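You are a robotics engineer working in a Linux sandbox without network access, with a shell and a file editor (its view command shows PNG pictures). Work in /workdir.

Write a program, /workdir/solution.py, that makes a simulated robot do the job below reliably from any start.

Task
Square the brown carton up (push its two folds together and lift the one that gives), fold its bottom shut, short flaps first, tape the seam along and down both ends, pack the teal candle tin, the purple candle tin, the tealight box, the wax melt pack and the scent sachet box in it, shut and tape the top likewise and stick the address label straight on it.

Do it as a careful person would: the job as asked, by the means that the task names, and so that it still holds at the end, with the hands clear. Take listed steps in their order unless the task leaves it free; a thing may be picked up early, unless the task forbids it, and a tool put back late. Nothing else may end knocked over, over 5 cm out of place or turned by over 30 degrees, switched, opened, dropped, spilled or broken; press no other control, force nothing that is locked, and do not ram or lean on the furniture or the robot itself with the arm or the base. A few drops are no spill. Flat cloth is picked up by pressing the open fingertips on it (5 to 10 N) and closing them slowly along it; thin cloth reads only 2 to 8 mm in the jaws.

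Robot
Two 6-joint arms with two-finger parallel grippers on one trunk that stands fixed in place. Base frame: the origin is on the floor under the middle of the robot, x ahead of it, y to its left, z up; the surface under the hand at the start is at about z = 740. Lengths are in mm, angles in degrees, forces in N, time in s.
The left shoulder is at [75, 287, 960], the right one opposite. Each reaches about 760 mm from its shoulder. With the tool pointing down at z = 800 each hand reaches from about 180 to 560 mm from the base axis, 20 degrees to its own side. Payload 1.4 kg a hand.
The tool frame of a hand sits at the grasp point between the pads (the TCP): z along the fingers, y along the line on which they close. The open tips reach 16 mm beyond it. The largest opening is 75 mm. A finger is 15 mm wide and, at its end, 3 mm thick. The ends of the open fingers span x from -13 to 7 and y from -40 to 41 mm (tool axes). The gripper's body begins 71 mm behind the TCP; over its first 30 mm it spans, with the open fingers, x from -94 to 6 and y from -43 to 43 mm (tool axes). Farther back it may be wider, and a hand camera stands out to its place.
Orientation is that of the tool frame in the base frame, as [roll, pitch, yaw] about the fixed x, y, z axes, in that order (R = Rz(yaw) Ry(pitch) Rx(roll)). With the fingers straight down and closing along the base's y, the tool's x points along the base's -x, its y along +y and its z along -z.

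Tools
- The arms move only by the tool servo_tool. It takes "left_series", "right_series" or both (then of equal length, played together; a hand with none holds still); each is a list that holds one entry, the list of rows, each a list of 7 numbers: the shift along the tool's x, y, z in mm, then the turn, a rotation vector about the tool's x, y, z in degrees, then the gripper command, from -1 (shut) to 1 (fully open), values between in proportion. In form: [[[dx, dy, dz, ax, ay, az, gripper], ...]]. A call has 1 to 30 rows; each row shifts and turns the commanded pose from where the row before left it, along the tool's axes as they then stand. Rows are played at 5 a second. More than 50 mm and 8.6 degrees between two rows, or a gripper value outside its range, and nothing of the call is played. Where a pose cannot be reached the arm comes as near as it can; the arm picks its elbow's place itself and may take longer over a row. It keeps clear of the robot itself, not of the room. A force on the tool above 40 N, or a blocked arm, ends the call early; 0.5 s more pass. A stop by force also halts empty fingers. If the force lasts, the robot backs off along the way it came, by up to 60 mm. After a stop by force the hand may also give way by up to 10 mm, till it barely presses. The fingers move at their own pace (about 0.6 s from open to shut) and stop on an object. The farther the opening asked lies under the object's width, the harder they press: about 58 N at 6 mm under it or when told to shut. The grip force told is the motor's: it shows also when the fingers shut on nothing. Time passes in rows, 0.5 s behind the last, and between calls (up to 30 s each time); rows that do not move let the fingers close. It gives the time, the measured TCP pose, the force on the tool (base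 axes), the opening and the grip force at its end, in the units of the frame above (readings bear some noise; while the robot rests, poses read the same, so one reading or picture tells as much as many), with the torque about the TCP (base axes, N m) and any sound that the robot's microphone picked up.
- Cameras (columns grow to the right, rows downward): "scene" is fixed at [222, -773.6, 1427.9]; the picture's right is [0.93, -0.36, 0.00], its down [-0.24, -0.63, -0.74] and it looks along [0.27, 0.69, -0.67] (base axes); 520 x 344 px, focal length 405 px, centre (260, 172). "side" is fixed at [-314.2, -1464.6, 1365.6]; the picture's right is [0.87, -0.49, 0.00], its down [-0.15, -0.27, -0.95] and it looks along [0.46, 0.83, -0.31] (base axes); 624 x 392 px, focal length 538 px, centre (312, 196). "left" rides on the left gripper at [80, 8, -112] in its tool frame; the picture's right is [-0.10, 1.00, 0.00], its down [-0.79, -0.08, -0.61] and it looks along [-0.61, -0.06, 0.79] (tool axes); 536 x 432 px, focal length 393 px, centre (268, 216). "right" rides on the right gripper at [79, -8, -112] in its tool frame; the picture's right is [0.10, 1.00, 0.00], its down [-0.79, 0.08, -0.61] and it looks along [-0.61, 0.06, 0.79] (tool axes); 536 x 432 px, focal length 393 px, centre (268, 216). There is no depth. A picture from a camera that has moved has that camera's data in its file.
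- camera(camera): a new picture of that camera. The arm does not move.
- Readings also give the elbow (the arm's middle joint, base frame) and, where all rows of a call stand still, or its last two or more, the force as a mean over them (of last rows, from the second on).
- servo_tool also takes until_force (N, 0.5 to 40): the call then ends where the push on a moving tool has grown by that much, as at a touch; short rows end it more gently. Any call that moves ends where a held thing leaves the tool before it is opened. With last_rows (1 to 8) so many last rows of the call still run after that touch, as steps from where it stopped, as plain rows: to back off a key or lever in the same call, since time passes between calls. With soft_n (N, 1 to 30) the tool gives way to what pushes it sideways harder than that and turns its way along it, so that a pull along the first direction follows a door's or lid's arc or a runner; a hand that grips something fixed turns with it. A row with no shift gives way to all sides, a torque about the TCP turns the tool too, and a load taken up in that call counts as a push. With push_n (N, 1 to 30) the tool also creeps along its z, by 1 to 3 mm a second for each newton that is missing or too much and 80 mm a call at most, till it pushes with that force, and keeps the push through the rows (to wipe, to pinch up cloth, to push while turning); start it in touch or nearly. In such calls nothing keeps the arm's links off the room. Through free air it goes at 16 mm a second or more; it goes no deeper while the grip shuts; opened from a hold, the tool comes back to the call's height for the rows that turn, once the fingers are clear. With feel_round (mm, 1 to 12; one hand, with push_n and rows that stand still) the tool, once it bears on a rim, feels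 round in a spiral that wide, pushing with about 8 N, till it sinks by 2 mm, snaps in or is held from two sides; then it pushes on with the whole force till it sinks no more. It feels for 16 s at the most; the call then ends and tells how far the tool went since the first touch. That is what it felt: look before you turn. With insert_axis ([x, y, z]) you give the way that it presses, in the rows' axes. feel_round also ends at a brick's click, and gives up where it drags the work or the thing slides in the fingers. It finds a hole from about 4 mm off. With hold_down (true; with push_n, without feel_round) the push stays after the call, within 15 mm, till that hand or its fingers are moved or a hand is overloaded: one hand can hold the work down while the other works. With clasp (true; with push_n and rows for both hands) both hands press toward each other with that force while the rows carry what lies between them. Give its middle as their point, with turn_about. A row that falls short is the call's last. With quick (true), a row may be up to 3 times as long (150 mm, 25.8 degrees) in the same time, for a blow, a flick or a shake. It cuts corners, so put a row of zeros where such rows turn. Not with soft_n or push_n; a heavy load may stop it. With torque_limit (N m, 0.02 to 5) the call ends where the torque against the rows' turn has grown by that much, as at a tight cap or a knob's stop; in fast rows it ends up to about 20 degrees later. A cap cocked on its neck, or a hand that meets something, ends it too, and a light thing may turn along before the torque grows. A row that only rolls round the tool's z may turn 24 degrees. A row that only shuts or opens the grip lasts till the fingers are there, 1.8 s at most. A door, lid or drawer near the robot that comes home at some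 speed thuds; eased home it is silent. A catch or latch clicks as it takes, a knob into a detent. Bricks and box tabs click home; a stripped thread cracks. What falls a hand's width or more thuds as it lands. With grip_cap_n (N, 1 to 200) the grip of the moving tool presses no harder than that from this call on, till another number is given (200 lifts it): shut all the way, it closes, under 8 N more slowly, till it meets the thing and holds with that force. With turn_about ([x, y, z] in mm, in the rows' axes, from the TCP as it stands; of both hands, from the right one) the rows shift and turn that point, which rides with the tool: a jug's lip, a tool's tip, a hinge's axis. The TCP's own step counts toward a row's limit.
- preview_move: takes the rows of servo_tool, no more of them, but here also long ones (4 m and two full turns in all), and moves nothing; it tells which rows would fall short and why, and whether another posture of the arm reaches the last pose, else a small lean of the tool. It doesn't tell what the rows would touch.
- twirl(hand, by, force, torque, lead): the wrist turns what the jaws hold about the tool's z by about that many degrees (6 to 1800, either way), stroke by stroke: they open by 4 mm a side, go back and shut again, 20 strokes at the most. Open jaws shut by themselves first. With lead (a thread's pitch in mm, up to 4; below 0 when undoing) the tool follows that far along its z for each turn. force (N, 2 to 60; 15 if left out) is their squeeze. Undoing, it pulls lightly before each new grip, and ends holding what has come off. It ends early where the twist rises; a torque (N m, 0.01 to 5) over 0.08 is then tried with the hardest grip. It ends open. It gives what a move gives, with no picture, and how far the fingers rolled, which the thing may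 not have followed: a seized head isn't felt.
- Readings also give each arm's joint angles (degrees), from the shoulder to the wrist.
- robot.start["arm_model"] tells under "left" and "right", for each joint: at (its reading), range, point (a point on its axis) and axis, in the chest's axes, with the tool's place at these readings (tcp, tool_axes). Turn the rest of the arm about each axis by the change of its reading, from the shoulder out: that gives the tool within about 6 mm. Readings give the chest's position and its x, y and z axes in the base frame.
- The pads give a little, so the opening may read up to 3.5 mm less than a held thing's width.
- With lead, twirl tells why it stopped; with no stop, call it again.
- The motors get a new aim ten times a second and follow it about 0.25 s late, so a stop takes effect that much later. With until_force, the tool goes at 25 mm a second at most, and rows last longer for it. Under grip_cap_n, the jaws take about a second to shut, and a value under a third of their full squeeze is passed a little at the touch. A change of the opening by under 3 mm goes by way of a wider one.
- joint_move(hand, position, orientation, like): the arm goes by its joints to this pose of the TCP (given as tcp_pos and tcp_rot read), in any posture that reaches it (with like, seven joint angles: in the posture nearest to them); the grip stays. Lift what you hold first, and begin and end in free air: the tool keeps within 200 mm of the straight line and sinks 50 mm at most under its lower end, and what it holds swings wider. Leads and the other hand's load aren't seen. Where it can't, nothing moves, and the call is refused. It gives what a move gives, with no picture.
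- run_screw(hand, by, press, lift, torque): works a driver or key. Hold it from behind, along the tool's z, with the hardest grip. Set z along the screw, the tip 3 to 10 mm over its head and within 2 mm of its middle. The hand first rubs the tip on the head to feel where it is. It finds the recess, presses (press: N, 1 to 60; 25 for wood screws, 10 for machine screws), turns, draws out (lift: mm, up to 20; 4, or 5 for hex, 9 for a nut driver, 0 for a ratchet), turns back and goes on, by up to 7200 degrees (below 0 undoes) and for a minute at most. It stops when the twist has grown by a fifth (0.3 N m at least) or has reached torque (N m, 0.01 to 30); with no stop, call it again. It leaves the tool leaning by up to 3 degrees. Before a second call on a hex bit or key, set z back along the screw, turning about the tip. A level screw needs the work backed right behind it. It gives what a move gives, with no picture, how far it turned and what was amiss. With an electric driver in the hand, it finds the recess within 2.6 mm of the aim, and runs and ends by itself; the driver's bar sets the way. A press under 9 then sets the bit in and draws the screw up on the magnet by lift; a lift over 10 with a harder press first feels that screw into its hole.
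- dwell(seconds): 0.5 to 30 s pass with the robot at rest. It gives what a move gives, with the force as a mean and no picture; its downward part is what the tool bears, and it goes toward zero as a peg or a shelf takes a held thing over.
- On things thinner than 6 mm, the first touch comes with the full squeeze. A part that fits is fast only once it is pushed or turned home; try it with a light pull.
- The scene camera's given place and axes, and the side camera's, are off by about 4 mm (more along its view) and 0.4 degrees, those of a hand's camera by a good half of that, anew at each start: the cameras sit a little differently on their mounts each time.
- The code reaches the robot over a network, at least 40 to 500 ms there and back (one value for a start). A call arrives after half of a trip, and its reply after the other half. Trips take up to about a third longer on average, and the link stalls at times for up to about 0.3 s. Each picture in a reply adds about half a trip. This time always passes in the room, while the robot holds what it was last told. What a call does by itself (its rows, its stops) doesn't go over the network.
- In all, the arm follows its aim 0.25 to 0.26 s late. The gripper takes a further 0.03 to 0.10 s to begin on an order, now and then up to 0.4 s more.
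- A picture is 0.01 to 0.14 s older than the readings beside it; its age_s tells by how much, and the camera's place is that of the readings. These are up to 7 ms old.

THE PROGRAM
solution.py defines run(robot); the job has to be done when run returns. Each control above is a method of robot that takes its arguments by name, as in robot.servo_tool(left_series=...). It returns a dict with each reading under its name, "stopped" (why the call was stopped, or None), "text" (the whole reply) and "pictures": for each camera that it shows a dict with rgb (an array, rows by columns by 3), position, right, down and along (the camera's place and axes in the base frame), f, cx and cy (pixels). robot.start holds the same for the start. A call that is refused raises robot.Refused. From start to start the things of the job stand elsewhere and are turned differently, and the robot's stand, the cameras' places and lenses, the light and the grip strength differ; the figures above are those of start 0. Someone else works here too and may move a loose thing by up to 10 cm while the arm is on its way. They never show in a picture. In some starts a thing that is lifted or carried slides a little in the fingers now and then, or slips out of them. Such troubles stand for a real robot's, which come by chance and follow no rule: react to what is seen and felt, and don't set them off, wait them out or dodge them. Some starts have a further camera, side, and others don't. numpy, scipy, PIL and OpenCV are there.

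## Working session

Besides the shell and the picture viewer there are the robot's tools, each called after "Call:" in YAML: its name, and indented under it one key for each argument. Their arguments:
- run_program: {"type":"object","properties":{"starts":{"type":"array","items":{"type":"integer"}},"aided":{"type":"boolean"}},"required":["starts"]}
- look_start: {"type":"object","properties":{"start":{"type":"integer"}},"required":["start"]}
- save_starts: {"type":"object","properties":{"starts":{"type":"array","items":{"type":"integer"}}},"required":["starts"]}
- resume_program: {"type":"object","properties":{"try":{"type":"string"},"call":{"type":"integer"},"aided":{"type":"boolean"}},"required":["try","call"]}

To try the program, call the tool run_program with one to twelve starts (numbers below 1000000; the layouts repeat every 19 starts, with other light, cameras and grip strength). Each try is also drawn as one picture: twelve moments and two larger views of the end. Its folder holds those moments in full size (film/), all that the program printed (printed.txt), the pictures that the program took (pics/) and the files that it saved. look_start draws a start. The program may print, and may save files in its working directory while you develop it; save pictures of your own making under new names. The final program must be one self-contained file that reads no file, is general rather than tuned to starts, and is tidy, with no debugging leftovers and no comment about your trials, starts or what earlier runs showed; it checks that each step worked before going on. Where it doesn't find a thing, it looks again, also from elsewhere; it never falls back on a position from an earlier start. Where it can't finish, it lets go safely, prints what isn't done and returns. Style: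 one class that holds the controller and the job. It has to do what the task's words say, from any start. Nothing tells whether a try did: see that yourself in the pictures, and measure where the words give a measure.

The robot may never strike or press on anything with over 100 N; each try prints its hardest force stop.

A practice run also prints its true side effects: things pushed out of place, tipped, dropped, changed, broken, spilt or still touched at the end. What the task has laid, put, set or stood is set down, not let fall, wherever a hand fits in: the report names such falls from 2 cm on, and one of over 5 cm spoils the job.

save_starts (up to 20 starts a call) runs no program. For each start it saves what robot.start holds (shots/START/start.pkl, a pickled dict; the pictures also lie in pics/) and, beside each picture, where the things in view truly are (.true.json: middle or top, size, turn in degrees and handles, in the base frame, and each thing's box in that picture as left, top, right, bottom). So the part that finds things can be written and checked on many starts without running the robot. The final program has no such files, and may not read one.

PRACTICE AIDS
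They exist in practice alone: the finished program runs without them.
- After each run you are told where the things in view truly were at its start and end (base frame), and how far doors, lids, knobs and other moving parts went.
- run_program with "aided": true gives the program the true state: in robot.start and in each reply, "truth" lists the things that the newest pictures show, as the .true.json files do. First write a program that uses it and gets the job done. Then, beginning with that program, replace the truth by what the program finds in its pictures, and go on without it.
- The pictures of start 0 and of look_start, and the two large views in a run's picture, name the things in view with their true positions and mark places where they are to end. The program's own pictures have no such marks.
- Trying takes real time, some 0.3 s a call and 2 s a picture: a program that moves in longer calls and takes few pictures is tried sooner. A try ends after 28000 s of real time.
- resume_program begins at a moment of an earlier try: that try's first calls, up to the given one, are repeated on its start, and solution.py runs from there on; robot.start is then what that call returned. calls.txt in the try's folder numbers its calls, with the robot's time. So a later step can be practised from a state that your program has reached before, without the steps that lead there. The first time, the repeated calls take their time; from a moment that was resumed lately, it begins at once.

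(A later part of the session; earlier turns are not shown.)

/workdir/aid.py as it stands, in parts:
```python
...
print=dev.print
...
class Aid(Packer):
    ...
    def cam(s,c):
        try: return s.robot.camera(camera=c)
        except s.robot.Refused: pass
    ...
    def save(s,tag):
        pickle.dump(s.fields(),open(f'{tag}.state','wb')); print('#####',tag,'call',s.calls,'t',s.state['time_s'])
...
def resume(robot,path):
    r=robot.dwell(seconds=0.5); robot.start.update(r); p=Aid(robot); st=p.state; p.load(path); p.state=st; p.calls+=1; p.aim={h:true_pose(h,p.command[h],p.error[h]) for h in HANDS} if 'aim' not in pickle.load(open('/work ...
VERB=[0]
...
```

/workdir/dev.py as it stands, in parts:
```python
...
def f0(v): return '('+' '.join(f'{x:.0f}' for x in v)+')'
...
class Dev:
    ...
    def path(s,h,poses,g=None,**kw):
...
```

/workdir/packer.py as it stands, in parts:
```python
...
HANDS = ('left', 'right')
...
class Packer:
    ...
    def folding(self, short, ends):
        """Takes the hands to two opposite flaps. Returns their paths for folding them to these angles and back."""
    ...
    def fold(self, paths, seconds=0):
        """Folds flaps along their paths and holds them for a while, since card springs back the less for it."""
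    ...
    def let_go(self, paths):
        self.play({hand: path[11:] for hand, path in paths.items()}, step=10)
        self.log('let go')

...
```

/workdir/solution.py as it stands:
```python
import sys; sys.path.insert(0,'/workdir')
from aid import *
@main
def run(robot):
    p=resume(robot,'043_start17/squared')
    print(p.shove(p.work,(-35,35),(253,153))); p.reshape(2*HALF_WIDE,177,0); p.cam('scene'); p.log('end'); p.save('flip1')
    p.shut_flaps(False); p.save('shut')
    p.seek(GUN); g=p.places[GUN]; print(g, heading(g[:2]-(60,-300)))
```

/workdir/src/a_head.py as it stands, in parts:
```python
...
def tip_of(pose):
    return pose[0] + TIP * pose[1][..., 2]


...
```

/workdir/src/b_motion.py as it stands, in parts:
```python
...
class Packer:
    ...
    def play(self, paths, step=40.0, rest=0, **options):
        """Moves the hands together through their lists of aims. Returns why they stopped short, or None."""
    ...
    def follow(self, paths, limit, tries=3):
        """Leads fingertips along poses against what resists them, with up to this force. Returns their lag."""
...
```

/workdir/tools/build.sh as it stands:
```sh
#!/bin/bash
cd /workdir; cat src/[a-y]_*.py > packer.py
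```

```bash
cd /workdir; cat src/e_square.py src/f_carton.py
```

```text
    # Making the carton up

    def free_place(self, needs, liked, ranges):
        """The place nearest to a liked one at which these points stay on the table and clear of what has to stay."""
        places = np.array(np.meshgrid(*[np.linspace(*ends, 9) for ends in ranges])).reshape(3, -1).T
        places = np.vstack([np.clip(liked, *np.transpose(ranges)), places])
        spots = within(places.T[..., None], *needs)
        room = clearance(spots, 0, self.obstacles('table', CARTON, *GOODS))
        overhang = self.front - np.where(needs[2] < 20, spots[..., 0], 999).min(1)
        cost = np.linalg.norm((places - liked) * (1, 1, 3), axis=1)
        return places[(cost + 12 * np.maximum(25 - room, 0) + 4 * np.maximum(overhang, 0)).argmin()]

    def lay_out(self):
        """Chooses the places for squaring the carton and for all that follows, and the zone that they take up."""
        turning = np.hstack([area((-110, 110), (-80, 140), 10), area((-150, 150), (-100, 60), 40)])
        taping = np.hstack([area((-250, -110), (-32, 32), 50), area((110, 200), (-32, 32), 40)])
        self.work = self.free_place(np.hstack([turning, taping]), vec(max(410, self.front + 115), -150, -65),
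                                    [(400, 470), (-210, -110), (-78, -58)])
        squaring = np.hstack([area((-181, 181), (-60, 125), 10), area((-310, 280), (-15, 95), 22)])
        wrist = area((-400, -310), (0, 85), 55)
        flat = self.places[CARTON]
        self.flat = self.free_place(np.hstack([squaring, wrist]), vec(self.front + 100, -215, -85),
                                    [(335, 425), (-260, -180), (-92, -66)])
        swept = [within(self.work, *turning), within(self.flat, *squaring),
                 within(self.places[GUN], *area((-170, 130), (-70, 60), 0))]
        swept += [within(flat + share * (self.flat - flat), *area((-181, 181), (-125, 125), 0)) for share in (0, 0.5, 1)]
        self.zone = np.vstack(swept)[:, :2]

    def reshape(self, across, top, long=90):
        """Takes note of the carton's shape: its span, the height of its walls and how far flaps on them are folded."""
        self.top = top
        corners = [prism(2 * HALF_LONG, across, 0, top),
                   prism(2 * HALF_LONG, across - 2 * FLAP * sin(long), top, top + FLAP * cos(long))]
        self.shapes[CARTON] = 'brown', [np.vstack(corners[:1 + (long < 90)])]
        self.note(CARTON, self.places[CARTON])

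    def on_carton(self, along, across, height):
        """A point given along the seam, across it and above the carton's upper creases."""
        return within(self.places[CARTON], along, across, self.top + height)

    def locate_carton(self):
        """Finds the carton with the scene camera and a hand's camera."""
        middle = within(self.places[CARTON], 0, 0, self.shapes[CARTON][1][0][:, 2].mean())
        views = [self.look('scene'), self.peek('left', middle, 480)]
        if not self.spot(CARTON, views):
            self.seek(CARTON)
        return views

    def feel_table(self, poses):
        """Lowers both hands to these poses and on to the table. Returns how much higher they meet it."""
        self.play({hand: [shifted(pose, 9 * UP)] for hand, pose in poses.items()}, step=15)
        met = self.feel(dict.fromkeys(HANDS, -3 * UP), 8, 2)
        return {hand: (met[hand] - tip_of(pose))[2] if met else 0.0 for hand, pose in poses.items()}

    def shove(self, goal, clasp, spans=(0, 0)):
        """Clasps the carton at its ends and takes it to a place. Returns whether it was between the hands.

        clasp is a point on the ends: across the carton and over the table. With spans, which tell how far it
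        spans across before and after, it is tipped over its far edge on the way.
        """
        flat = clasp[1] < 10
        half = FLAT_LONG / 2 if flat else HALF_LONG
        angles = vec(0, 0, 0, 15, 30, 45, 57, 68, 79, 90, 90, 90)
        shares = np.minimum(angles / (0.7 * heading(vec(clasp[1], spans[0] / 2 - clasp[0])) if spans[0] else 79), 1)
        out = half + (vec(22, 22, *[3] * 8, 12, 20) if flat else vec(40, 20, *[3] * 8, 30, 45))
        rise = vec(70, 0, 0, 0, 0, 0, -1, -2, -3, -3, 0, 60) if spans[0] else vec(70, 0, 0, *[4] * 6, 1, 1, 60)
        angles *= spans[0] > 0

        def places():
            return self.places[CARTON][:, None] + np.outer(goal - self.places[CARTON], shares)

        def make(aside, *stances):
            near = clasp[0] + aside - spans[0] / 2
            across = near * cos(angles) + clasp[1] * sin(angles) + spans[0] / 2 - shares * sum(spans) / 2
            across += 5 * (angles == 90)
            height = clasp[1] * cos(angles) - near * sin(angles) + rise
            return {hand: at_tip(within(places(), -SIDE[hand] * out, across, height),
                                 rz(places()[2] + 90) @ rx(-SIDE[hand] * stances[3 * k])
                                 @ tool(*stances[3 * k + 1:3 * k + 3])) for k, hand in enumerate(HANDS)}

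        def touched():
            return [block(within(places(), 0, 0, 0), rz(places()[2]), (half, 150, 0 if flat else 300)),
                    *self.blocks['table']]

        ranges = ([(-110, 0, 60)] + [(0, 10, 25), (-20, 0, 20), (-5, 0, 45)] * 2 if flat else
                  [(-1, 0, 1)] + [(30, 38, 65), (-30, 0, 30), (-20, 0, 35)] * 2)
        numbers = self.approach(CARTON, make, ranges, lambda: self.obstacles('table', CARTON), touched, 0)
        paths = spelled(make, numbers)
        along = rz(places()[2])[..., 0]
        levels = self.feel_table({hand: paths[hand][1] for hand in HANDS}) if flat else dict.fromkeys(HANDS, 0.0)
        self.log('levels', __import__('dev').f1(levels.values()))
        paths = {hand: [shifted(pose, (levels[hand] + 1.5) * UP) for pose in paths[hand]] for hand in HANDS}
        self.play({hand: [shifted(paths[hand][1], 7 * UP), paths[hand][1]] for hand in HANDS}, step=15)
        met = self.feel({hand: 5 * SIDE[hand] * along[0] for hand in HANDS}, 8, 3.5)
        if not met:
            self.play({hand: paths[hand][1::-1] for hand in HANDS}, step=15)
            return False
        offsets = {hand: (met[hand] - tip_of(paths[hand][2])) @ along[0] for hand in HANDS}
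        self.log('met', __import__('dev').f1(offsets.values()))
        spare = (offsets['right'] - offsets['left']) / 2
        aims = {}
        for hand in HANDS:
            shifts = offsets[hand] * (1 - shares) - SIDE[hand] * spare * shares
            paths[hand] = [shifted(pose, shift * way) for pose, shift, way in zip(paths[hand], shifts, along)]
            aims[hand] = [pushing(hand, pose, SIDE[hand] * 5.0 * way + 0.4 * UP)
                          for pose, way in zip(paths[hand], along)]
        self.play({hand: aims[hand][2:3] for hand in HANDS}, step=15)
        span = self.span()
        self.log('clasped', round(self.span() - 2 * half, 1))
        self.play({hand: aims[hand][3:10] for hand in HANDS}, step=12)
        self.log('shoved', round(self.span() - 2 * half, 1))
        clasped = self.span() > span - 8
        self.play({hand: paths[hand][9:] for hand in HANDS}, step=15)
        self.log('released')
        self.note(CARTON, goal)
        return clasped

    def span(self):
        return np.linalg.norm(self.tip('left') - self.tip('right'))

    def squeeze(self, left, right, force, down=2.0):
        """Pushes the fingertips toward each other from these poses, the left ones also down on the table."""
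        line = tip_of(right) - tip_of(left)
        line *= force / np.linalg.norm(line)
        return self.play({'left': [pushing('left', left, line - down * UP)],
                          'right': [pushing('right', right, -line)]}, step=12)

    def square(self, hardest):
        """Pushes the flat carton's folds together, lifts the right one and leads it over till the walls stay square.

        The fingertips meet the folds with their edges, which lets the folds turn. Returns whether the carton opened.
        """
        walls = vec(0, 0, 20, 30, 45, 60, 70, 80, 90, 100, 105, 112, 115, 125, 135, 145, 120, 100, 80)
        rolls = {'left': np.interp(walls, (45, 100, 112), (-28, -45, -58)),
                 'right': np.interp(walls, (15, 50, 80, 100, 112), (33, 5, 0, -15, -35))}
        rolls['left'][12:] = -30
        rolls['right'][12:] = -35
        beyond = np.interp(walls, (15, 50, 80, 100, 105), (0, 7, 7, 14, 20))
        beyond[12:] = 15
        left = np.array([[-196, 70], [-196, 2]] + [[-186, 3]] * 10 + [[-300, 90]] * 7)
        right = np.stack([29 + 150 * cos(walls), 7 + 150 * sin(walls)], -1)
        right[:2] = (198, 70), (198, 2)
        ends = np.zeros(2)

        def make(*stances):
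            place = self.places[CARTON]
            paths = {}
            for k, (hand, tips) in enumerate((('left', left), ('right', right))):
                rot = rz(place[2] + 90) @ rx(rolls[hand]) @ tool(*stances[2 * k:2 * k + 2])
                tips = within(place, tips[:, 0] + ends[k], 0, tips[:, 1])
                paths[hand] = at_tip(tips + (hand == 'right') * beyond[:, None] * rot[..., 2], rot)
            return paths

        numbers = self.approach(CARTON, make, [(-12, 0, 12), (-5, 0, 30)] * 2, lambda: self.obstacles('table', CARTON),
                                lambda: self.blocks['table'], 0)
        paths = spelled(make, numbers)
        place = self.places[CARTON]
        along = rz(place[2])[:, 0]
        levels = self.feel_table({hand: paths[hand][1] for hand in HANDS})
        self.log('levels', __import__('dev').f1(levels.values()))
        stop = shifted(paths['left'][1], levels['left'] * UP)
        fold = shifted(paths['right'][1], (levels['right'] + 4) * UP)
        self.move('left', pushing('left', stop, -3 * UP))
        self.move('right', shifted(fold, 6 * UP), fold)
        met = self.feel({'right': -5 * along}, 12, 5)
        if not met:
            self.play({hand: paths[hand][1::-1] for hand in HANDS}, step=15)
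            return False
        met = met['right']
        self.log('met', met)
        ends[:] = (self.tip('left') - within(place, -184, 0, 0)) @ along, (met - within(place, 184, 0, 0)) @ along
        fold = shifted(fold, (met - tip_of(fold)) @ along * along)
        self.settle('right', shifted(fold, 7 * along))
        self.move('right', shifted(fold, -2 * along))
        lifted = shifted(fold, 25 * UP)
        for pose, force in ((fold, 4), (fold, 7), (lifted, 7), *((lifted, f) for f in range(10, hardest, 3)), (lifted, 12)):
            self.squeeze(stop, pose, force)
            self.log('squeeze', force, round(self.span(), 1))
        shut = self.span()
        paths = spelled(make, numbers)
        for k in range(2, 10):
            self.squeeze(paths['left'][k], paths['right'][k], np.interp(walls[k], (20, 45, 70), (13, 9, 5)), 3)
            self.log('arc', walls[k], round(self.span(), 1))
            if walls[k] == 45 and self.span() > shut - 12:
                self.squeeze(stop, fold, 4)
                self.play({hand: paths[hand][1::-1] for hand in HANDS}, step=15)
                return False
        for k in (10, 11):
            self.play({'left': [paths['left'][k]], 'right': [pushing('right', paths['right'][k], -2 * along - 2.5 * UP)]},
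                      step=12)
            self.log('over')
        pos, rot = paths['left'][11]
        self.play({'left': [(pos - 52 * along + 15 * UP, rot), paths['left'][12]],
                   'right': [pushing('right', paths['right'][k], -along - 4 * UP) for k in (11, 12)]}, step=20)
        self.log('over')
        self.move('right', *[pushing('right', pose, -3 * UP) for pose in paths['right'][13:16]], step=10)
        self.log('over')
        self.wait(2)
        self.move('right', *paths['right'][16:], step=12)
        self.shift('right', 40 * UP + 30 * along)
        self.log('squared')
        self.places[CARTON] = vec(*within(place, ends[0] - 76, 0, 0)[:2], place[2])
        self.reshape(WALL + 2 * FLAP, 2 * HALF_WIDE)
        return True

    # Flaps

    def folding(self, short, ends):
        """Takes the hands to two opposite flaps. Returns their paths for folding them to these angles and back."""
        shares = np.concatenate([[0, 0], np.linspace(0, 1, 9), [0.8, 0.62, 0.45]])
        gaps = vec(35, 20, *[4] * 10, 12, 30)
        angles = np.outer(ends, shares)

        def make(aside, *stances):
            paths = {}
            for k, hand in enumerate(HANDS):
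                outward = rz(self.places[CARTON][2] + 90 * short + 90 * SIDE[hand])
                flap = outward @ ry(-angles[k])
                hinge = self.on_carton(0, 0, -4 * short) + outward[:, 0] * (HALF_LONG if short else HALF_WIDE)
                tips = hinge + (48 if short else 60) * flap[..., 2] + gaps[:, None] * flap[..., 0]
                tips[0] += 40 * UP
                lean = outward @ ry(stances[6 + k] * (0.5 - shares)) @ outward.T
                paths[hand] = at_tip(tips + SIDE[hand] * aside[..., None] * outward[:, 1],
                                     lean @ tool(*stances[3 * k:3 * k + 3]))
            return paths

        def touched():
            return standing_blocks(self.places[CARTON], self.top,
                                   *((tuple(angles), 0) if short else (90, tuple(angles[::-1]))))

        return spelled(make, self.approach(CARTON, make, [(-45, 0, 45)] + STANCES + [(-20, 0, 50)] * 2,
                                           lambda: self.obstacles(CARTON), touched, 0))

    def fold(self, paths, seconds=0):
        """Folds flaps along their paths and holds them for a while, since card springs back the less for it."""
        self.play({hand: path[1:3] for hand, path in paths.items()}, step=15)
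        lag = self.follow({hand: path[3:11] for hand, path in paths.items()}, 12)
        if seconds:
            self.wait(seconds)
        self.log('held', round(lag))
        return lag

    def let_go(self, paths):
        self.play({hand: path[11:] for hand, path in paths.items()}, step=10)
        self.log('let go')

    def shut_flaps(self, packed):
        """Folds the short flaps and then the long ones, which spring half open again."""
        paths = self.folding(True, (140 if packed else 155, 155))
        self.fold(paths, 15)
        self.let_go(paths)
        paths = self.folding(False, (90, 90))
        if packed:
            self.pin_flap(paths)
        self.fold({'left': paths['left']} if packed else paths, 8)
        self.let_go(paths)
        self.reshape(2 * HALF_WIDE, self.top, 50)

    def pin_flap(self, paths):
        """Folds the near long flap while the left hand keeps down the short one that the goods let spring back."""
        pass

    # The tape gun

    def gun_pose(self, place, turned, pitch, height=0):
        """The pose in which a hand holds the gun that lies at a place; turned is 180 for the grip that tapes."""
        return within(place, *GUN_GRIP[:2], GUN_HEIGHT + height), tool(place[2] + turned, pitch)

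    def take_gun(self, turned, pitches, goal=None):
        """Takes the gun by its handle, so that it can be laid down at the goal."""
        def make(pitch):
            places = np.repeat([self.places[GUN], self.places[GUN] if goal is None else goal], 2, 0).T
            pos, rot = self.gun_pose(places, turned, pitch, vec(80, 0, 0, 60))
            return {'right': (pos + 0 * pitch[..., None], rot)}

        pitch, = self.approach(GUN, make, [pitches], lambda: self.obstacles('table', GUN),
                               lambda: self.blocks['table'], 52, ['right', 'scene'])
        self.settle('right', self.gun_pose(self.places[GUN], turned, pitch, 50))
        self.move('right', self.gun_pose(self.places[GUN], turned, pitch), step=15)
        self.set_grip('right', 0, rest=2, grip_cap_n=200)
        self.log('gun', self.width('right'))
        self.mount = turned, pitch
        self.held['right'] = np.column_stack([(GUN_BALLS[:, :3] - GUN_GRIP) @ tool(*self.mount), GUN_BALLS[:, 3]])
        self.weight['right'] = (GUN_CENTRE - GUN_GRIP) @ tool(*self.mount)
        del self.blocks[GUN]
        self.shift('right', (20 if goal is not None else 70) * UP, step=15)

    def lay_gun(self, place):
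        """Lays the gun down at a place."""
        above = self.gun_pose(place, *self.mount, 20)
        if apart(above, self.aim['right'])[0] > 150:
            self.travel('right', shifted(above, 50 * UP))
        self.settle('right', above, step=15)
        self.move('right', shifted(above, -19 * UP), step=10)
        self.held['right'] = self.weight['right'] = None
        self.move('right', shifted(above, -20 * UP))
        self.set_grip('right', 52)
        self.shift('right', 70 * UP, step=20)
        self.note(GUN, place)

    def taping(self, along, height, lean, push=0, press=0, across=0):
        """The aim that has the gun's roller at this point of the seam, where it exerts these forces."""
        yaw = self.places[CARTON][2]
        rot = gun_rotation(yaw, lean)
        roller = self.on_carton(along, across, height)
        pose = roller + rot @ (GUN_GRIP - ROLLER), rot @ tool(*self.mount)
        return loaded('right', pose, (roller, rz(yaw) @ vec(push, 0, -press))) if push or press else pose

    def hold_flaps(self):
        """Presses both long flaps down with the left hand's open fingers."""
        def make(pitch, along):
            return {'left': at_tip(self.on_carton(along, 0, vec(75, 20, 3)), tool(self.places[CARTON][2], pitch))}

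        numbers = self.approach(CARTON, make, [(20, 30, 40), (-65, -55, -45)], lambda: self.obstacles(CARTON),
                                lambda: [], OPEN, ['left', 'scene'])
        above, low, down = spelled(make, numbers)['left']
        self.move('left', above, low, step=10)
        self.set_grip('left', 50)
        self.move('left', pushing('left', down, -6 * UP), pushing('left', down, -14 * UP), step=5)
        self.holding.add('left')
        self.reshape(2 * HALF_WIDE, self.top)
        self.log('down')
        return down

    def hold_aside(self, down):
        """Takes the left hand out of the gun's way, to press on the carton beside the seam."""
        path = [self.taping(*point[:3]) for point in TAPING[6:]] + [self.taping(-120, -60, 25)]

        def make(along, *stance):
            pos, rot = at_tip(self.on_carton(along, 58, 3 + np.zeros(len(path))), tool(*stance))
            return {'left': (pos, rot), 'right': tuple(np.array(parts) + 0 * like for parts, like
                                                       in zip(zip(*path), (pos, rot)))}

        numbers, _ = self.plan(make, [(-70, 0, 70)] + STANCES[:3], self.obstacles(CARTON), self.blocks[CARTON], 0)
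        aside = spelled(make, numbers)['left'][0]
        back = -rz(self.places[CARTON][2])[:, 0]
        self.move('left', down, shifted(down, 22 * UP + 5 * back), shifted(down, 42 * UP + 30 * back), step=10)
        self.gather({'left': shifted(aside, 30 * UP)})
        self.move('left', aside, pushing('left', aside, -14 * UP), step=8)
        return aside

    def tape(self):
        """Tapes the seam: up the near end, along the top and down the far end, where the blade cuts the tape."""
        down = self.hold_flaps()
        self.take_gun(180, (-16, -15, -14))
        self.travel('right', self.taping(155, -50, 0))
        self.settle('right', self.taping(145, -55, 0))
        self.log('before')
        self.cam('left')
        self.move('right', *[self.taping(*point) for point in TAPING[:7]], step=8)
        self.log('top')
        self.cam('left')
        self.holding.add('right')
        aside = self.hold_aside(down)
        self.holding.remove('right')
        self.move('right', *[self.taping(*point) for point in TAPING[7:]], step=8)
        self.log('down')
        for lean in range(65, 15, -5):
            self.move('right', self.taping(-120, -60, lean, 4, 2), step=8)
            if 'snap' in self.state.get('heard', ''):
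                break
        self.log('cut', lean)
        self.move('right', self.taping(-175, -60, lean), self.taping(-185, 30, 45), step=12)
        self.move('left', aside, shifted(aside, 50 * UP), step=15)
        self.holding.clear()
        self.log('taped')
        self.park('left')
        self.lay_gun(self.places[GUN])
```

```bash
cd /workdir; cat src/a_sight.py; cat runs/045_start17/log.txt | cut -c1-200
```

```text
def prism(length, width, low, high, middle=(0, 0)):
    """The corners of an upright box."""
    return np.array([[middle[0] + x * length / 2, middle[1] + y * width / 2, z]
                     for x in (-1, 1) for y in (-1, 1) for z in (low, high)])


def drum(radius, low, high, middle=(0, 0)):
    """Points round the two rims of an upright cylinder."""
    return np.array([[middle[0] + radius * cos(angle), middle[1] + radius * sin(angle), z]
                     for angle in range(0, 360, 15) for z in (low, high)])


def placed(parts, place):
    """The parts of a thing that stands on the table at place: x, y and yaw."""
    return [part @ rz(place[2]).T + vec(place[0], place[1], TABLE) for part in parts]


def corrected(pose, error):
    """A pose turned and shifted in its own axes."""
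    return pose[0] + pose[1] @ error[3:], pose[1] @ Rotation.from_rotvec(error[:3], degrees=True).as_matrix()


def true_pose(hand, pose, error):
    """Where a tool truly is that reads this pose, given the errors of its six joints and of its mount."""
    joints = inverse(hand, pose)
    return corrected(forward(hand, joints + error[:6])[0], error[6:]) if slack(joints) > -90 else pose


def read_pose(hand, pose, error):
    """What a tool reads that truly has this pose."""
    joints = inverse(hand, corrected(pose, -error[6:]))
    return forward(hand, joints - error[:6])[0] if slack(joints) > -90 else pose


def true_camera(view, error):
    """The pose of a view's camera, given the error of its arm or of its mount."""
    if view.name not in HANDS:
        return corrected(view.stated, error)
    pos, rot = true_pose(view.name, view.tool, error)
    change = rot @ view.tool[1].T
    return pos + change @ (view.stated[0] - view.tool[0]), change @ view.stated[1]


def project(view, spots):
    """Where points show in a view, as columns and rows."""
    local = (spots - view.camera[0]) @ view.camera[1]
    return view.centre + view.focus * local[..., :2] / np.maximum(local[..., 2:], 10.0)


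def cast(view, pixels, height):
    """Where the rays of these pixels come to a height."""
    pos, rot = view.camera
    rays = np.concatenate([(pixels - view.centre) / view.focus, np.ones(pixels.shape[:-1] + (1,))], -1) @ rot.T
    return pos + rays * (height - pos[2]) / np.minimum(rays[..., 2:], -1e-3)


def sample(view, image, spots):
    """The values of an image at points of the room; nan where they are hidden or out of view."""
    columns, rows = np.moveaxis(np.round(project(view, spots)).astype(int), -1, 0)
    inside = (columns >= 0) & (columns < image.shape[1]) & (rows >= 0) & (rows < image.shape[0])
    columns, rows = columns * inside, rows * inside
    return np.where(inside & (view.clear[rows, columns] > 1), image[rows, columns], np.nan)


def brightening(views, lines, normals):
    """How much brighter the table is on one side of lines than on the other."""
    near, far = (np.array([sample(view, view.hsv[..., 2], lines + side * normals) for view in views])
                 for side in (1, -1))
    seen = np.isfinite(near + far)
    rise = np.where(seen, np.clip((near - far) / (near + far + 0.1), -0.12, 0.12), 0)
    return rise.sum((0, -1)) / (seen.sum((0, -1)) + 20)


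def coloured(view, colour):
    """The mask of the pixels that have one of the COLOURS."""
    (first, last), (pale, strong), (dark, bright) = COLOURS[colour]
    hue, saturation, value = np.moveaxis(view.hsv, -1, 0)
    return (((hue - first) % 360 <= last - first) & (saturation >= pale) & (saturation <= strong)
            & (value >= dark) & (value <= bright))


def patches(view, colour):
    """A colour's mask without holes, and its patches' outlines but for the stretches that are hidden."""
    if colour not in view.patches:
        mask = np.uint8(coloured(view, colour) & (view.clear > 0))
        mask = cv2.morphologyEx(mask, cv2.MORPH_OPEN, np.ones((2, 2)), anchor=(0, 0))
        mask = cv2.morphologyEx(np.roll(mask, (1, 1), (0, 1)), cv2.MORPH_CLOSE, np.ones((3, 3)))
        contours = sorted(cv2.findContours(mask, cv2.RETR_EXTERNAL, cv2.CHAIN_APPROX_NONE)[0], key=len)[::-1]
        cv2.drawContours(mask, contours, -1, 1, cv2.FILLED)
        outlines = [spots[view.clear[spots[:, 1], spots[:, 0]] > 3] for spots in (c[:, 0] for c in contours)]
        view.patches[colour] = mask, [spots[::len(spots) // 150 + 1] for spots in outlines if len(spots) > 12]
    return view.patches[colour]


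def outside(pixels, spots):
    """How far pixels lie outside the convex hull of points; below 0 within it."""
    corners = spots[cv2.convexHull(np.float32(spots), returnPoints=False)[:, 0]]
    edges = np.roll(corners, -1, 0) - corners
    normals = edges[:, ::-1] * (1, -1) / (np.linalg.norm(edges, axis=1)[:, None] + 1e-9)
    return (pixels @ normals.T - (corners * normals).sum(1)).max(1)


def misfit(view, pixels, parts):
    """How far the pixels of a patch's rim lie from the outline of a thing made of convex parts."""
    return np.min([outside(pixels, project(view, part)) for part in parts], 0) + 1.0


def magnification(view, parts):
    """Pixels to the mm."""
    return view.focus / max((parts[0].mean(0) - view.camera[0]) @ view.camera[1][:, 2], 60.0)


def rim(view, colour, parts, gate):
    """The pixels of a colour's outlines that lie within gate mm of a thing's outline."""
    pixels = np.vstack(patches(view, colour)[1] + [np.zeros((0, 2))])
    return pixels[np.abs(misfit(view, pixels, parts)) < gate * magnification(view, parts) + 1.5]


def refine(residuals, numbers, expected, spread, rounds):
    """The numbers that make the residuals (pixels) small but for strays, and keep near what is expected."""
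    numbers = np.array(numbers, float)
    for _ in range(rounds):
        errors = residuals(numbers)
        slopes = np.array([residuals(numbers + step) - errors for step in 0.02 * np.eye(len(numbers))]) / 0.02
        weights = 1 / (1 + (errors / (1 + 2 * np.median(np.abs(errors)) if len(errors) else 1)) ** 2)
        pull = 1 / np.broadcast_to(spread, len(numbers)) ** 2
        step = np.linalg.solve(slopes * weights @ slopes.T + np.diag(pull),
                               slopes * weights @ errors + pull * (numbers - expected))
        numbers -= step
        if np.abs(step).max() < 0.1:
            break
    return numbers


def fit(views, colour, shape, guess, gates=(30, 10, 4)):
    """The numbers, near a guess, for which shape gives the parts that match a colour's outlines."""
    numbers = guess
    for gate in gates:
        rims = [(view, rim(view, colour, shape(numbers), gate)) for view in views]

        def residuals(trial):
            parts = shape(trial)
            return np.concatenate([misfit(view, pixels, parts) for view, pixels in rims])

        numbers = refine(residuals, numbers, guess, 6.0, 5)
    return numbers


def match(views, colour, parts):
    """How well a thing agrees with a colour along its outline (1 at best), and the share of that which is seen."""
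    inner, outer, share = [], [], 0.0
    for view in views:
        size = magnification(view, parts)
        outlines = [project(view, part) for part in parts]
        ring = []
        for spots in outlines:
            corners = spots[cv2.convexHull(np.float32(spots), returnPoints=False)[:, 0]]
            closed = np.vstack([corners, corners[:1]])
            run = np.concatenate([[0], np.cumsum(np.linalg.norm(np.diff(closed, axis=0), axis=1))])
            stops = np.linspace(0, run[-1], 61)
            ring.append(np.stack([np.interp(stops, run, closed[:, k]) for k in (0, 1)], -1))
        middles = np.vstack([(spots[1:] + spots[:-1]) / 2 for spots in ring])
        steps = np.vstack([np.diff(spots, axis=0) for spots in ring])
        normals = steps[:, ::-1] * (1, -1) / (np.linalg.norm(steps, axis=1)[:, None] + 1e-9) * (1.5 + 3 * size)
        bare = np.min([outside(middles + normals, spots) for spots in outlines], 0) > 0
        columns, rows = np.round(np.stack([middles - normals, middles + normals])[:, bare]).astype(int).transpose(2, 0, 1)
        height, width = view.clear.shape
        columns, rows = np.clip(columns, 0, width - 1), np.clip(rows, 0, height - 1)
        seen = (view.clear[rows, columns] > 1).all(0)
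        within, without = patches(view, colour)[0][rows, columns][:, seen]
        inner += list(within)
        outer += list(without)
        share += seen.mean()
    return (np.mean(np.array(inner) > np.array(outer)) if inner else 0.0), share


def cover(view, colour, parts):
    """The share of a thing's inside that shows its colour; what is hidden counts half."""
    mask = patches(view, colour)[0]
    return np.mean([np.nan_to_num(sample(view, mask, (part + part.mean(0)) / 2), nan=0.5).mean() for part in parts])


def search(view, colour, parts):
    """The places at which a thing matches a patch of its colour in a view, each with a mark for the match."""
    found = []
    for pixels in patches(view, colour)[1][:6]:
        guesses = []
        for part in parts:
            middle = part.mean(0)
            spots = cast(view, pixels, TABLE + middle[2])
            centre = (spots.min(0) + spots.max(0)) / 2
            span = np.ptp(spots, axis=0).max() / np.ptp(part, axis=0).max()
            if 0.3 < span < 3 and 120 < centre[0] < 900 and -850 < centre[1] < 560:
                yaws = range(-180, 180, 10) if len(parts) > 1 else range(-90, 90, 15) if len(part) < 24 else [0]
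                shifts = (-45, 0, 45) if np.ptp(part[:, 0]) > 300 else [0]
                guesses += [vec(*(centre - rz(yaw) @ middle)[:2], yaw) + (x, y, 0)
                            for yaw in yaws for x in shifts for y in shifts]

        def cost(place):
            there = placed(parts, place)
            errors = np.abs(misfit(view, pixels, there)) / magnification(view, there)
            return np.minimum(errors, 30).mean() - 30 * cover(view, colour, there)

        if guesses:
            place = fit([view], colour, lambda place: placed(parts, place), min(guesses, key=cost), (30, 12, 5))
            agreed, share = match([view], colour, placed(parts, place))
            if agreed > 0.6 and share > 0.3:
                found.append((place, (agreed - 0.6) / 0.4 * share))
    return found


def consensus(views, colour, parts, behind):
    """The (view, place) finds of a thing that agree with each other, the most telling one first.

    What lies at a greater x than behind is no part of the job.
    """
    found = [(view, *find) for view in views for find in search(view, colour, parts) if find[0][0] < behind]
    if not found:
        return []
    spots = np.array([place[:2] for _, place, _ in found])
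    marks = vec(*[mark for *_, mark in found]) ** 2
    gaps = np.linalg.norm(spots[:, None] - spots, axis=-1)
    best = found[(marks * (1 + 3 * np.exp(-(gaps / 45) ** 2) @ marks)).argmax()][1]
    period = 360 if len(parts) > 1 else 180 if len(parts[0]) < 24 else 1
    agreeing = {}
    for view, place, mark in sorted(found, key=lambda find: (find[1] is not best, -find[2])):
        if np.linalg.norm((place - best)[:2]) < 60 and abs(wrap(place[2] - best[2], period)) < 15:
            agreeing.setdefault(id(view), (view, place))
    return list(agreeing.values())


# Each thing's colour and its convex parts
TEAL, PURPLE, TEALIGHTS, WAX, SACHET = ('teal candle tin', 'purple candle tin', 'tealight box', 'wax melt pack',
                                        'scent sachet box')
CARTON, GUN, LABEL = 'carton', 'tape gun', 'label'
GOODS = (TEAL, PURPLE, TEALIGHTS, WAX, SACHET)
SHAPES = {TEAL: ('teal', [drum(26, 0, 38)]), PURPLE: ('purple', [drum(26, 0, 38)]),
          TEALIGHTS: ('yellow', [prism(82, 42, 0, 36)]), WAX: ('pink', [prism(90, 46, 0, 24)]),
          SACHET: ('green', [prism(60, 40, 0, 22)]), CARTON: ('brown', [prism(362, 250, 0, 9)]),
          GUN: ('red', [drum(37, 50, 52, (35, 8)), prism(131, 21, 12, 41, (-91, -18))]),
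          LABEL: ('white', [prism(102, 62, 74, 75)])}
# The room that things take up, where that is more than their colour shows
BULK = {GUN: [prism(116, 116, 0, 58, (35, 8)), prism(131, 24, 0, 42, (-91, -18)), prism(110, 70, 0, 54, (112, -32))],
        LABEL: [prism(122, 120, 0, 75, (35, 0)), prism(100, 60, 72, 77)]}
LOOKOUTS = [('left', (330, 300)), ('left', (560, 300)), ('left', (700, 120)), ('right', (640, -80)),
            ('right', (330, -30)), ('right', (560, -620)), ('right', (350, -620)), ('right', (450, -300))]
148 plan shove 0.98 [  0.  43.  -4.   1.  36. -12.  28.] 0.2s
151 spot carton (421 -142 -85) moved (3 -17 -1) 1.00 0.78 err (-7 8 -0)
151 plan shove 0.98 [-0. 37.  1. -3. 36. -2. 30.] 0.2s
154 spot carton (421 -142 -85) moved (0 0 0) 0.95 0.67 err (-7 8 0)
154 levels (0.0 0.0) L(373 -0 847)(-3 1 1) R(397 -292 845)(-1 0 1) C(428 -150 742)y-85t0 kw=91 lw=89 rw=89
160 met (1.2 -1.8) L(376 -39 774)(-2 4 1) R(397 -250 775)(1 -4 -1) C(428 -148 742)y-85t0 lw=89 rw=89
161 clasped -2.5 L(376 -39 776)(1 2 -2) R(394 -249 779)(-2 -2 1) C(427 -149 744)y-86t1 lw=89 rw=89
162 shoved -0.9 L(386 -67 904)(-4 6 1) R(475 -260 904)(1 -4 0) C(403 -184 866)y-67t84 lw=87 rw=87
163 released L(367 -25 960)(0 -0 -2) R(492 -301 963)(-4 3 -2) C(399 -184 866)y-67t90 lw=86 rw=86
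True
164 end L(367 -25 960)(0 -0 -2) R(492 -301 963)(-4 3 -2) C(399 -184 866)y-67t90 lw=86 rw=86
##### flip1 call 164 t 304.7
164 plan folding 0.26 [ -2. -58.  27.  12.  10.  35.  10.  12.  12.] 0.9s
    why left slack 9@12 q[49. 49. 48. 56. 98. -7.]; solid 74 robot ball -1 moment 8; touched 3 1 ball -42 moment 10; gap 21@12
    why right slack 32@0 q[ -5.  23.  74.  53.  67. -10.]; solid 96 robot ball -1 moment 0; touched 3 5 ball -13 moment 9; gap 21@12
167 spot carton (465 -155 -65) moved (4 -7 0) 0.97 0.65 err (-7 4 2)
188 held 6 L(435 -80 876)(2 -6 5) R(502 -227 872)(-1 5 8) C(407 -195 866)y-69t90 fbf=4 kw=86 lbf=158 lw=94 rbf=145 rw=94
189 let go L(437 -86 955)(3 -4 1) R(499 -220 960)(-4 -0 -1) C(403 -190 866)y-68t90 kw=88 lbf=96 lw=92 rbf=88 rw=92
189 plan folding 0.52 [ 24.  35.  24. -44.   2.  21.  30.   2.   7.] 0.8s
192 spot carton (466 -153 -69) moved (1 2 -4) 0.98 0.80 err (-8 6 -1)
210 held 9 L(480 -123 928)(6 8 8) R(440 -136 923)(-8 -7 9) C(373 -233 866)y-46t90 fbf=20 kbf=23 ktf=9 kw=93 lbf=96 lw=87 rbf=88 rw=87
211 let go L(517 -111 983)(-3 3 -1) R(401 -151 983)(4 -0 1) C(378 -257 866)y-36t90 fbf=20 kbf=13 kw=93 lbf=96 lw=87 rbf=88 rw=87
##### shut call 211 t 392.4
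217 spot tape gun (564 -658 12) moved (-2 3 0) 0.63 1.18 err (7 18 2)
[ 563.6 -657.8   12.3] -35.38903529133382
```

View /workdir/start0/pics/000_scene.png

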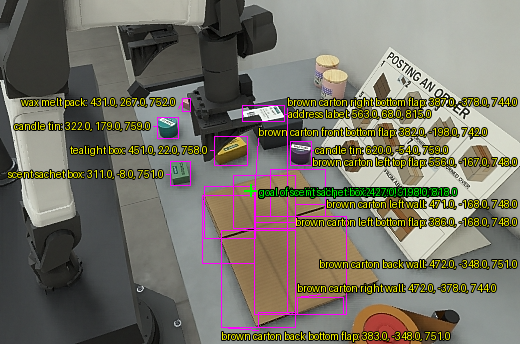

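```bash
cd /workdir; ls runs/045_start17 runs/045_start17/film; cat runs/032_start9/solution.py; cat tools/mont.py; ls tools; nproc; free -g
```

```text
runs/045_start17:
calls.txt
film
film.png
flip1.state
log.txt
pics
printed.txt
shut.state
solution.py
v151_scene.jpg
v154_scene.jpg
v167_scene.jpg
v192_scene.jpg
v213_right.jpg
v217_scene.jpg

runs/045_start17/film:
00_278s.png
01_285s.png
02_288s.png
03_305s.png
04_305s.png
05_311s.png
06_349s.png
07_361s.png
08_380s.png
09_404s.png
10_408s.png
11_409s.png
import sys; sys.path.insert(0,'/workdir')
from aid import *
@main
def run(robot):
    r=robot.dwell(seconds=0.5); robot.start.update(r)
    p=Aid(robot); p.top=917; p.flaps=(90,52); p.note_carton(vec(315,-94,740),-48)
    p.blocks['poster']=[block((680,-350,900),np.eye(3),(60,200,160))]
    p.blocks['goods']=[block((482,55,759),np.eye(3),(27,27,19)),block((619,-39,759),np.eye(3),(27,27,19)),block((384,167,759),np.eye(3),(27,45,19))]
    p.slide(vec(400,-140,740),-62); p.cam('scene'); p.log('slid'); p.note_carton(*p.true_standing()); print(p.centre,p.yaw)
    g=dict(centre=(484,-563,769),yaw=27)
    G=rz(g['yaw']); P=lambda *v:vec(*g['centre'])+G@vec(*v); R=G@tool(180,-15)
    p.grip['right']=52; p.travel('right',(P(-42,-17,80),R)); p.move('right',(P(-42,-17,0),R),step=20); p.set_grip('right',0); p.move('right',(P(-42,-17,100),R),step=15); p.log('gun',p.width('right'))
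    T=tool(180,-15); p.held['right']=np.c_[(GUN_BALLS[:,:3]-(-42,-17,0))@T,GUN_BALLS[:,3]]
    R=tool(p.yaw,30); p.grip['left']=75
    H=lambda z,F=0:pushing('left',at_tip(p.on_carton(-55,0,z),R),-UP*F)
    p.travel('left',H(70)); p.cam('left'); p.move('left',H(20),step=10); p.set_grip('left',50); p.move('left',H(3,6),H(3,16),step=5); p.log('down')
    p.flaps=(90,90); p.note_carton(p.centre,p.yaw)
    def gun(u,z,lean,F=(0,0,0),v=0):
        G=gun_rotation(p.yaw,lean); c=p.on_carton(u,v,z)
        return loaded('right',(c+G@(vec(-42,-17,0)-ROLLER),G@T),(c+G@(vec(15,-5,0)-ROLLER),UP*GUN_WEIGHT),(c,rz(p.yaw)@vec(*F)))
    p.travel('right',gun(150,-50,0)); p.cam('left'); p.log('before')
    p.move('right',gun(120,-55,0),gun(120,-55,0,(-5,0,0)),step=8); p.log('wall')
    p.move('right',gun(120,-20,0,(-5,0,1)),gun(120,0,0,(-5,0,1)),step=8); p.log('up')
    p.move('right',gun(117,10,3,(-4,0,-2)),gun(107,14,6,(-2,0,-5)),gun(50,14,10,(-2,0,-5)),step=8); p.log('top'); p.cam('left')
    U=vec(50,0,-60,-107,-119,-119,-119,-119); Z=vec(14,14,14,14,0,-30,-58,-58); L=vec(10,20,45,65,70,70,70,25)
    def make(u,*st):
        G=gun_rotation(p.yaw,L); c=p.on_carton(U,0,Z)
        pos,rot=at_tip(p.on_carton(u+0*U,58,3),tool(*st))
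        return {'left':(pos,rot),'right':((c+G@(vec(-42,-17,0)-ROLLER))[None]+0*pos,(G@T)[None]+0*rot)}
    paths,mark,x=p.plan(make,[(-70,0,70)]+STANCES[:3],p.obstacles('carton'),p.blocks['carton'],0)
    p.move('left',H(3),at_tip(p.on_carton(-60,0,25),R),at_tip(p.on_carton(-85,0,45),R),step=10)
    h=paths['left'][0]; p.grip['left']=0; p.travel('left',(h[0]+UP*30,h[1])); p.move('left',h,pushing('left',h,-UP*14),step=8)
    p.move('right',gun(0,14,20,(-2,0,-5)),gun(-60,14,45,(-2,0,-5)),gun(-107,14,65,(-2,0,-4)),step=8); p.log('top'); p.cam('side')
    p.move('right',gun(-117,10,70,(1,0,-3)),gun(-120,0,70,(3,0,-2)),gun(-120,-20,70,(4,0,-2)),step=8); p.log('corner')
    for z in (-40,-60): p.move('right',gun(-120,z,70,(4,0,-2)),step=8); p.log('down',z,p.effort('right').round())
    p.cam('side')
    for l in range(65,20,-5):
        p.move('right',gun(-120,-60,l,(4,0,-2)),step=8); p.log('lean',l)
        if 'snap' in p.state.get('heard',''): break
    p.cam('side')
    p.move('right',gun(-150,-60,l),step=8); p.log('away')
    p.move('right',gun(-150,30,30),step=8); p.log('away'); p.cam('side'); p.cam('scene')
import sys, cv2, numpy as np
def mont(paths, out, cols=3, scale=1.0, labels=None):
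    ims=[cv2.imread(p) if isinstance(p,str) else p for p in paths]
    ims=[cv2.resize(i,None,fx=scale,fy=scale,interpolation=cv2.INTER_CUBIC if scale>1 else cv2.INTER_AREA) for i in ims]
    h=max(i.shape[0] for i in ims); w=max(i.shape[1] for i in ims)
    rows=(len(ims)+cols-1)//cols
    M=np.zeros((rows*h,cols*w,3),np.uint8)
    for k,i in enumerate(ims):
        r,c=divmod(k,cols)
        M[r*h:r*h+i.shape[0],c*w:c*w+i.shape[1]]=i
        lab=labels[k] if labels else (paths[k].split('/')[-1] if isinstance(paths[k],str) else str(k))
        cv2.putText(M,lab,(c*w+3,r*h+14),cv2.FONT_HERSHEY_SIMPLEX,0.45,(0,255,255),1)
    cv2.imwrite(out,M)
if __name__=='__main__':
    mont(sys.argv[4:],sys.argv[1],int(sys.argv[2]),float(sys.argv[3]))
build.sh
cal.py
cal2.py
cal3.py
cal4.py
col.py
crop.py
fake.py
fitk.py
flipik.py
gunik.py
gunik2.py
hull.py
hull2.py
kin0.py
last.sh
lay.py
logs.sh
mont.py
pics.py
plans.py
rect.py
sv.py
sv2.py
sv3.py
tab.py
work.py
2
               total        used        free      shared  buff/cache   available
Mem:               3           0           3           0           0           3
Swap:              0           0           0
```

```bash
cd /workdir; cat > solution.py <<'E'
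import sys; sys.path.insert(0,'/workdir')
from aid import *
@main
def run(robot):
    p=resume(robot,'045_start17/flip1')
    paths = p.folding(True, (155, 155)); p.fold(paths, 15); p.let_go(paths); p.save('short')
    paths = p.folding(False, (90, 90)); VERB[0]=2
    p.cam('scene')
    p.play({hand: path[1:3] for hand, path in paths.items()}, step=15)
    for k in range(3,11):
        p.follow({hand: path[k:k+1] for hand, path in paths.items()}, 12); p.cam('scene'); print(k,[f0(tip_of(paths[h][k])) for h in HANDS])
E
tools/build.sh
```

```text
(no output)
```

Call:
resume_program:
  try: "045_start17"
  call: 164
  aided: true

```text
start 17: the program ran to its end; ended at 383 s after 54 calls; force stops 0; side effects: pk carton back is still touched; picture: runs/046_start17/film.png
truly, at the start (base frame, mm): brown carton middle [523.0, -275.0, 742.0], turned -90.0 degrees; candle tin middle [574.0, -93.0, 759.0], turned 18.0 degrees; brown carton inside top [478.0, -275.0, 818.0], turned -90.0 degrees; candle tin middle [519.0, 170.0, 759.0], turned 50.0 degrees; tealight box middle [378.0, 59.0, 758.0], turned 87.0 degrees; wax melt pack middle [459.0, -36.0, 752.0], turned -107.0 degrees; scent sachet box middle [629.0, 112.0, 751.0], turned 145.0 degrees; address label middle [666.0, -40.0, 815.0], turned -90.0 degrees; brown carton left bottom flap middle [438.0, -245.0, 748.0], turned to 0.0 degrees (shut 90.0, open 0.0); brown carton front bottom flap middle [434.0, -275.0, 742.0], turned to 0.0 degrees (shut 90.0, open 0.0); brown carton left wall middle [523.0, -245.0, 748.0], turned to 2.0 degrees (shut 90.0, open 0.0); brown carton back bottom flap middle [434.0, -425.0, 751.0], turned to 0.0 degrees (shut 90.0, open 0.0); brown carton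 left top flap middle [608.0, -245.0, 748.0], turned to 0.0 degrees (shut 90.0, open 0.0); brown carton right bottom flap middle [438.0, -455.0, 744.0], turned to -0.0 degrees (shut 90.0, open 0.0); brown carton back wall middle [523.0, -425.0, 751.0], turned to 178.0 degrees (shut 90.0, open 0.0); brown carton front top flap middle [612.0, -275.0, 742.0], turned to 0.0 degrees (shut 90.0, open 0.0)
truly, at the end (base frame, mm): brown carton middle [351.0, -227.0, 866.0], turned -58.0 degrees; candle tin middle [564.0, 274.0, 759.0], turned 19.0 degrees; brown carton inside top [416.0, -186.0, 911.0], turned -58.0 degrees; candle tin middle [519.0, 170.0, 759.0], turned 50.0 degrees; tealight box middle [413.0, 164.0, 758.0], turned 160.0 degrees; wax melt pack middle [422.0, 262.0, 752.0], turned -14.0 degrees; scent sachet box middle [629.0, 112.0, 751.0], turned 145.0 degrees; address label middle [666.0, -40.0, 815.0], turned -90.0 degrees; brown carton back bottom flap middle [482.0, -152.0, 955.0], turned to 3.5 degrees (shut 90.0, open 0.0); brown carton left bottom flap middle [380.0, -131.0, 910.0], turned to 95.6 degrees (shut 90.0, open 0.0); brown carton back wall middle [484.0, -150.0, 866.0], turned to 92.6 degrees (shut 90.0, open 0.0); brown carton right bottom flap middle [456.0, -246.0, 914.0], turned to 88.1 degrees (shut 90.0, open 0.0); brown carton front bottom flap middle [362.0, -220.0, 953.0], turned to 19.5 degrees (shut 90.0, open 0.0); brown carton left wall middle [361.0, -98.0, 866.0], turned to 87.4 degrees (shut 90.0, open 0.0); brown carton right wall middle [475.0, -279.0, 866.0], turned to 87.4 degrees (shut 90.0, open 0.0); brown carton back top flap middle [485.0, -150.0, 778.0], turned to -0.8 degrees (shut 90.0, open 0.0)
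truly, parts that move: brown carton left bottom flap turns from 90 (shut) to 0 (open) degrees: 0 at the start, 0 to 157.7 on the way, 95.6 at the end; brown carton front bottom flap turns from 90 (shut) to 0 (open) degrees: 0 at the start, -1.5 to 44 on the way, 19.5 at the end; brown carton left wall turns from 90 (shut) to 0 (open) degrees: 2 at the start, 2 to 93.3 on the way, 87.4 at the end; brown carton back bottom flap turns from 90 (shut) to 0 (open) degrees: 0 at the start, -3.2 to 16.4 on the way, 3.5 at the end; brown carton left top flap turns from 90 (shut) to 0 (open) degrees: 0 at the start, 0 to 0 on the way, 0 at the end; brown carton right bottom flap turns from 90 (shut) to 0 (open) degrees: -0 at the start, -0 to 145.5 on the way, 88.1 at the end; brown carton back wall turns from 90 (shut) to 0 (open) degrees: 178 at the start, 86.7 to 178 on the way, 92.6 at the end; brown carton front top flap turns from 90 (shut) to 0 (open) degrees: 0 at the start, 0 to 0.3 on the way, 0.3 at the end
```

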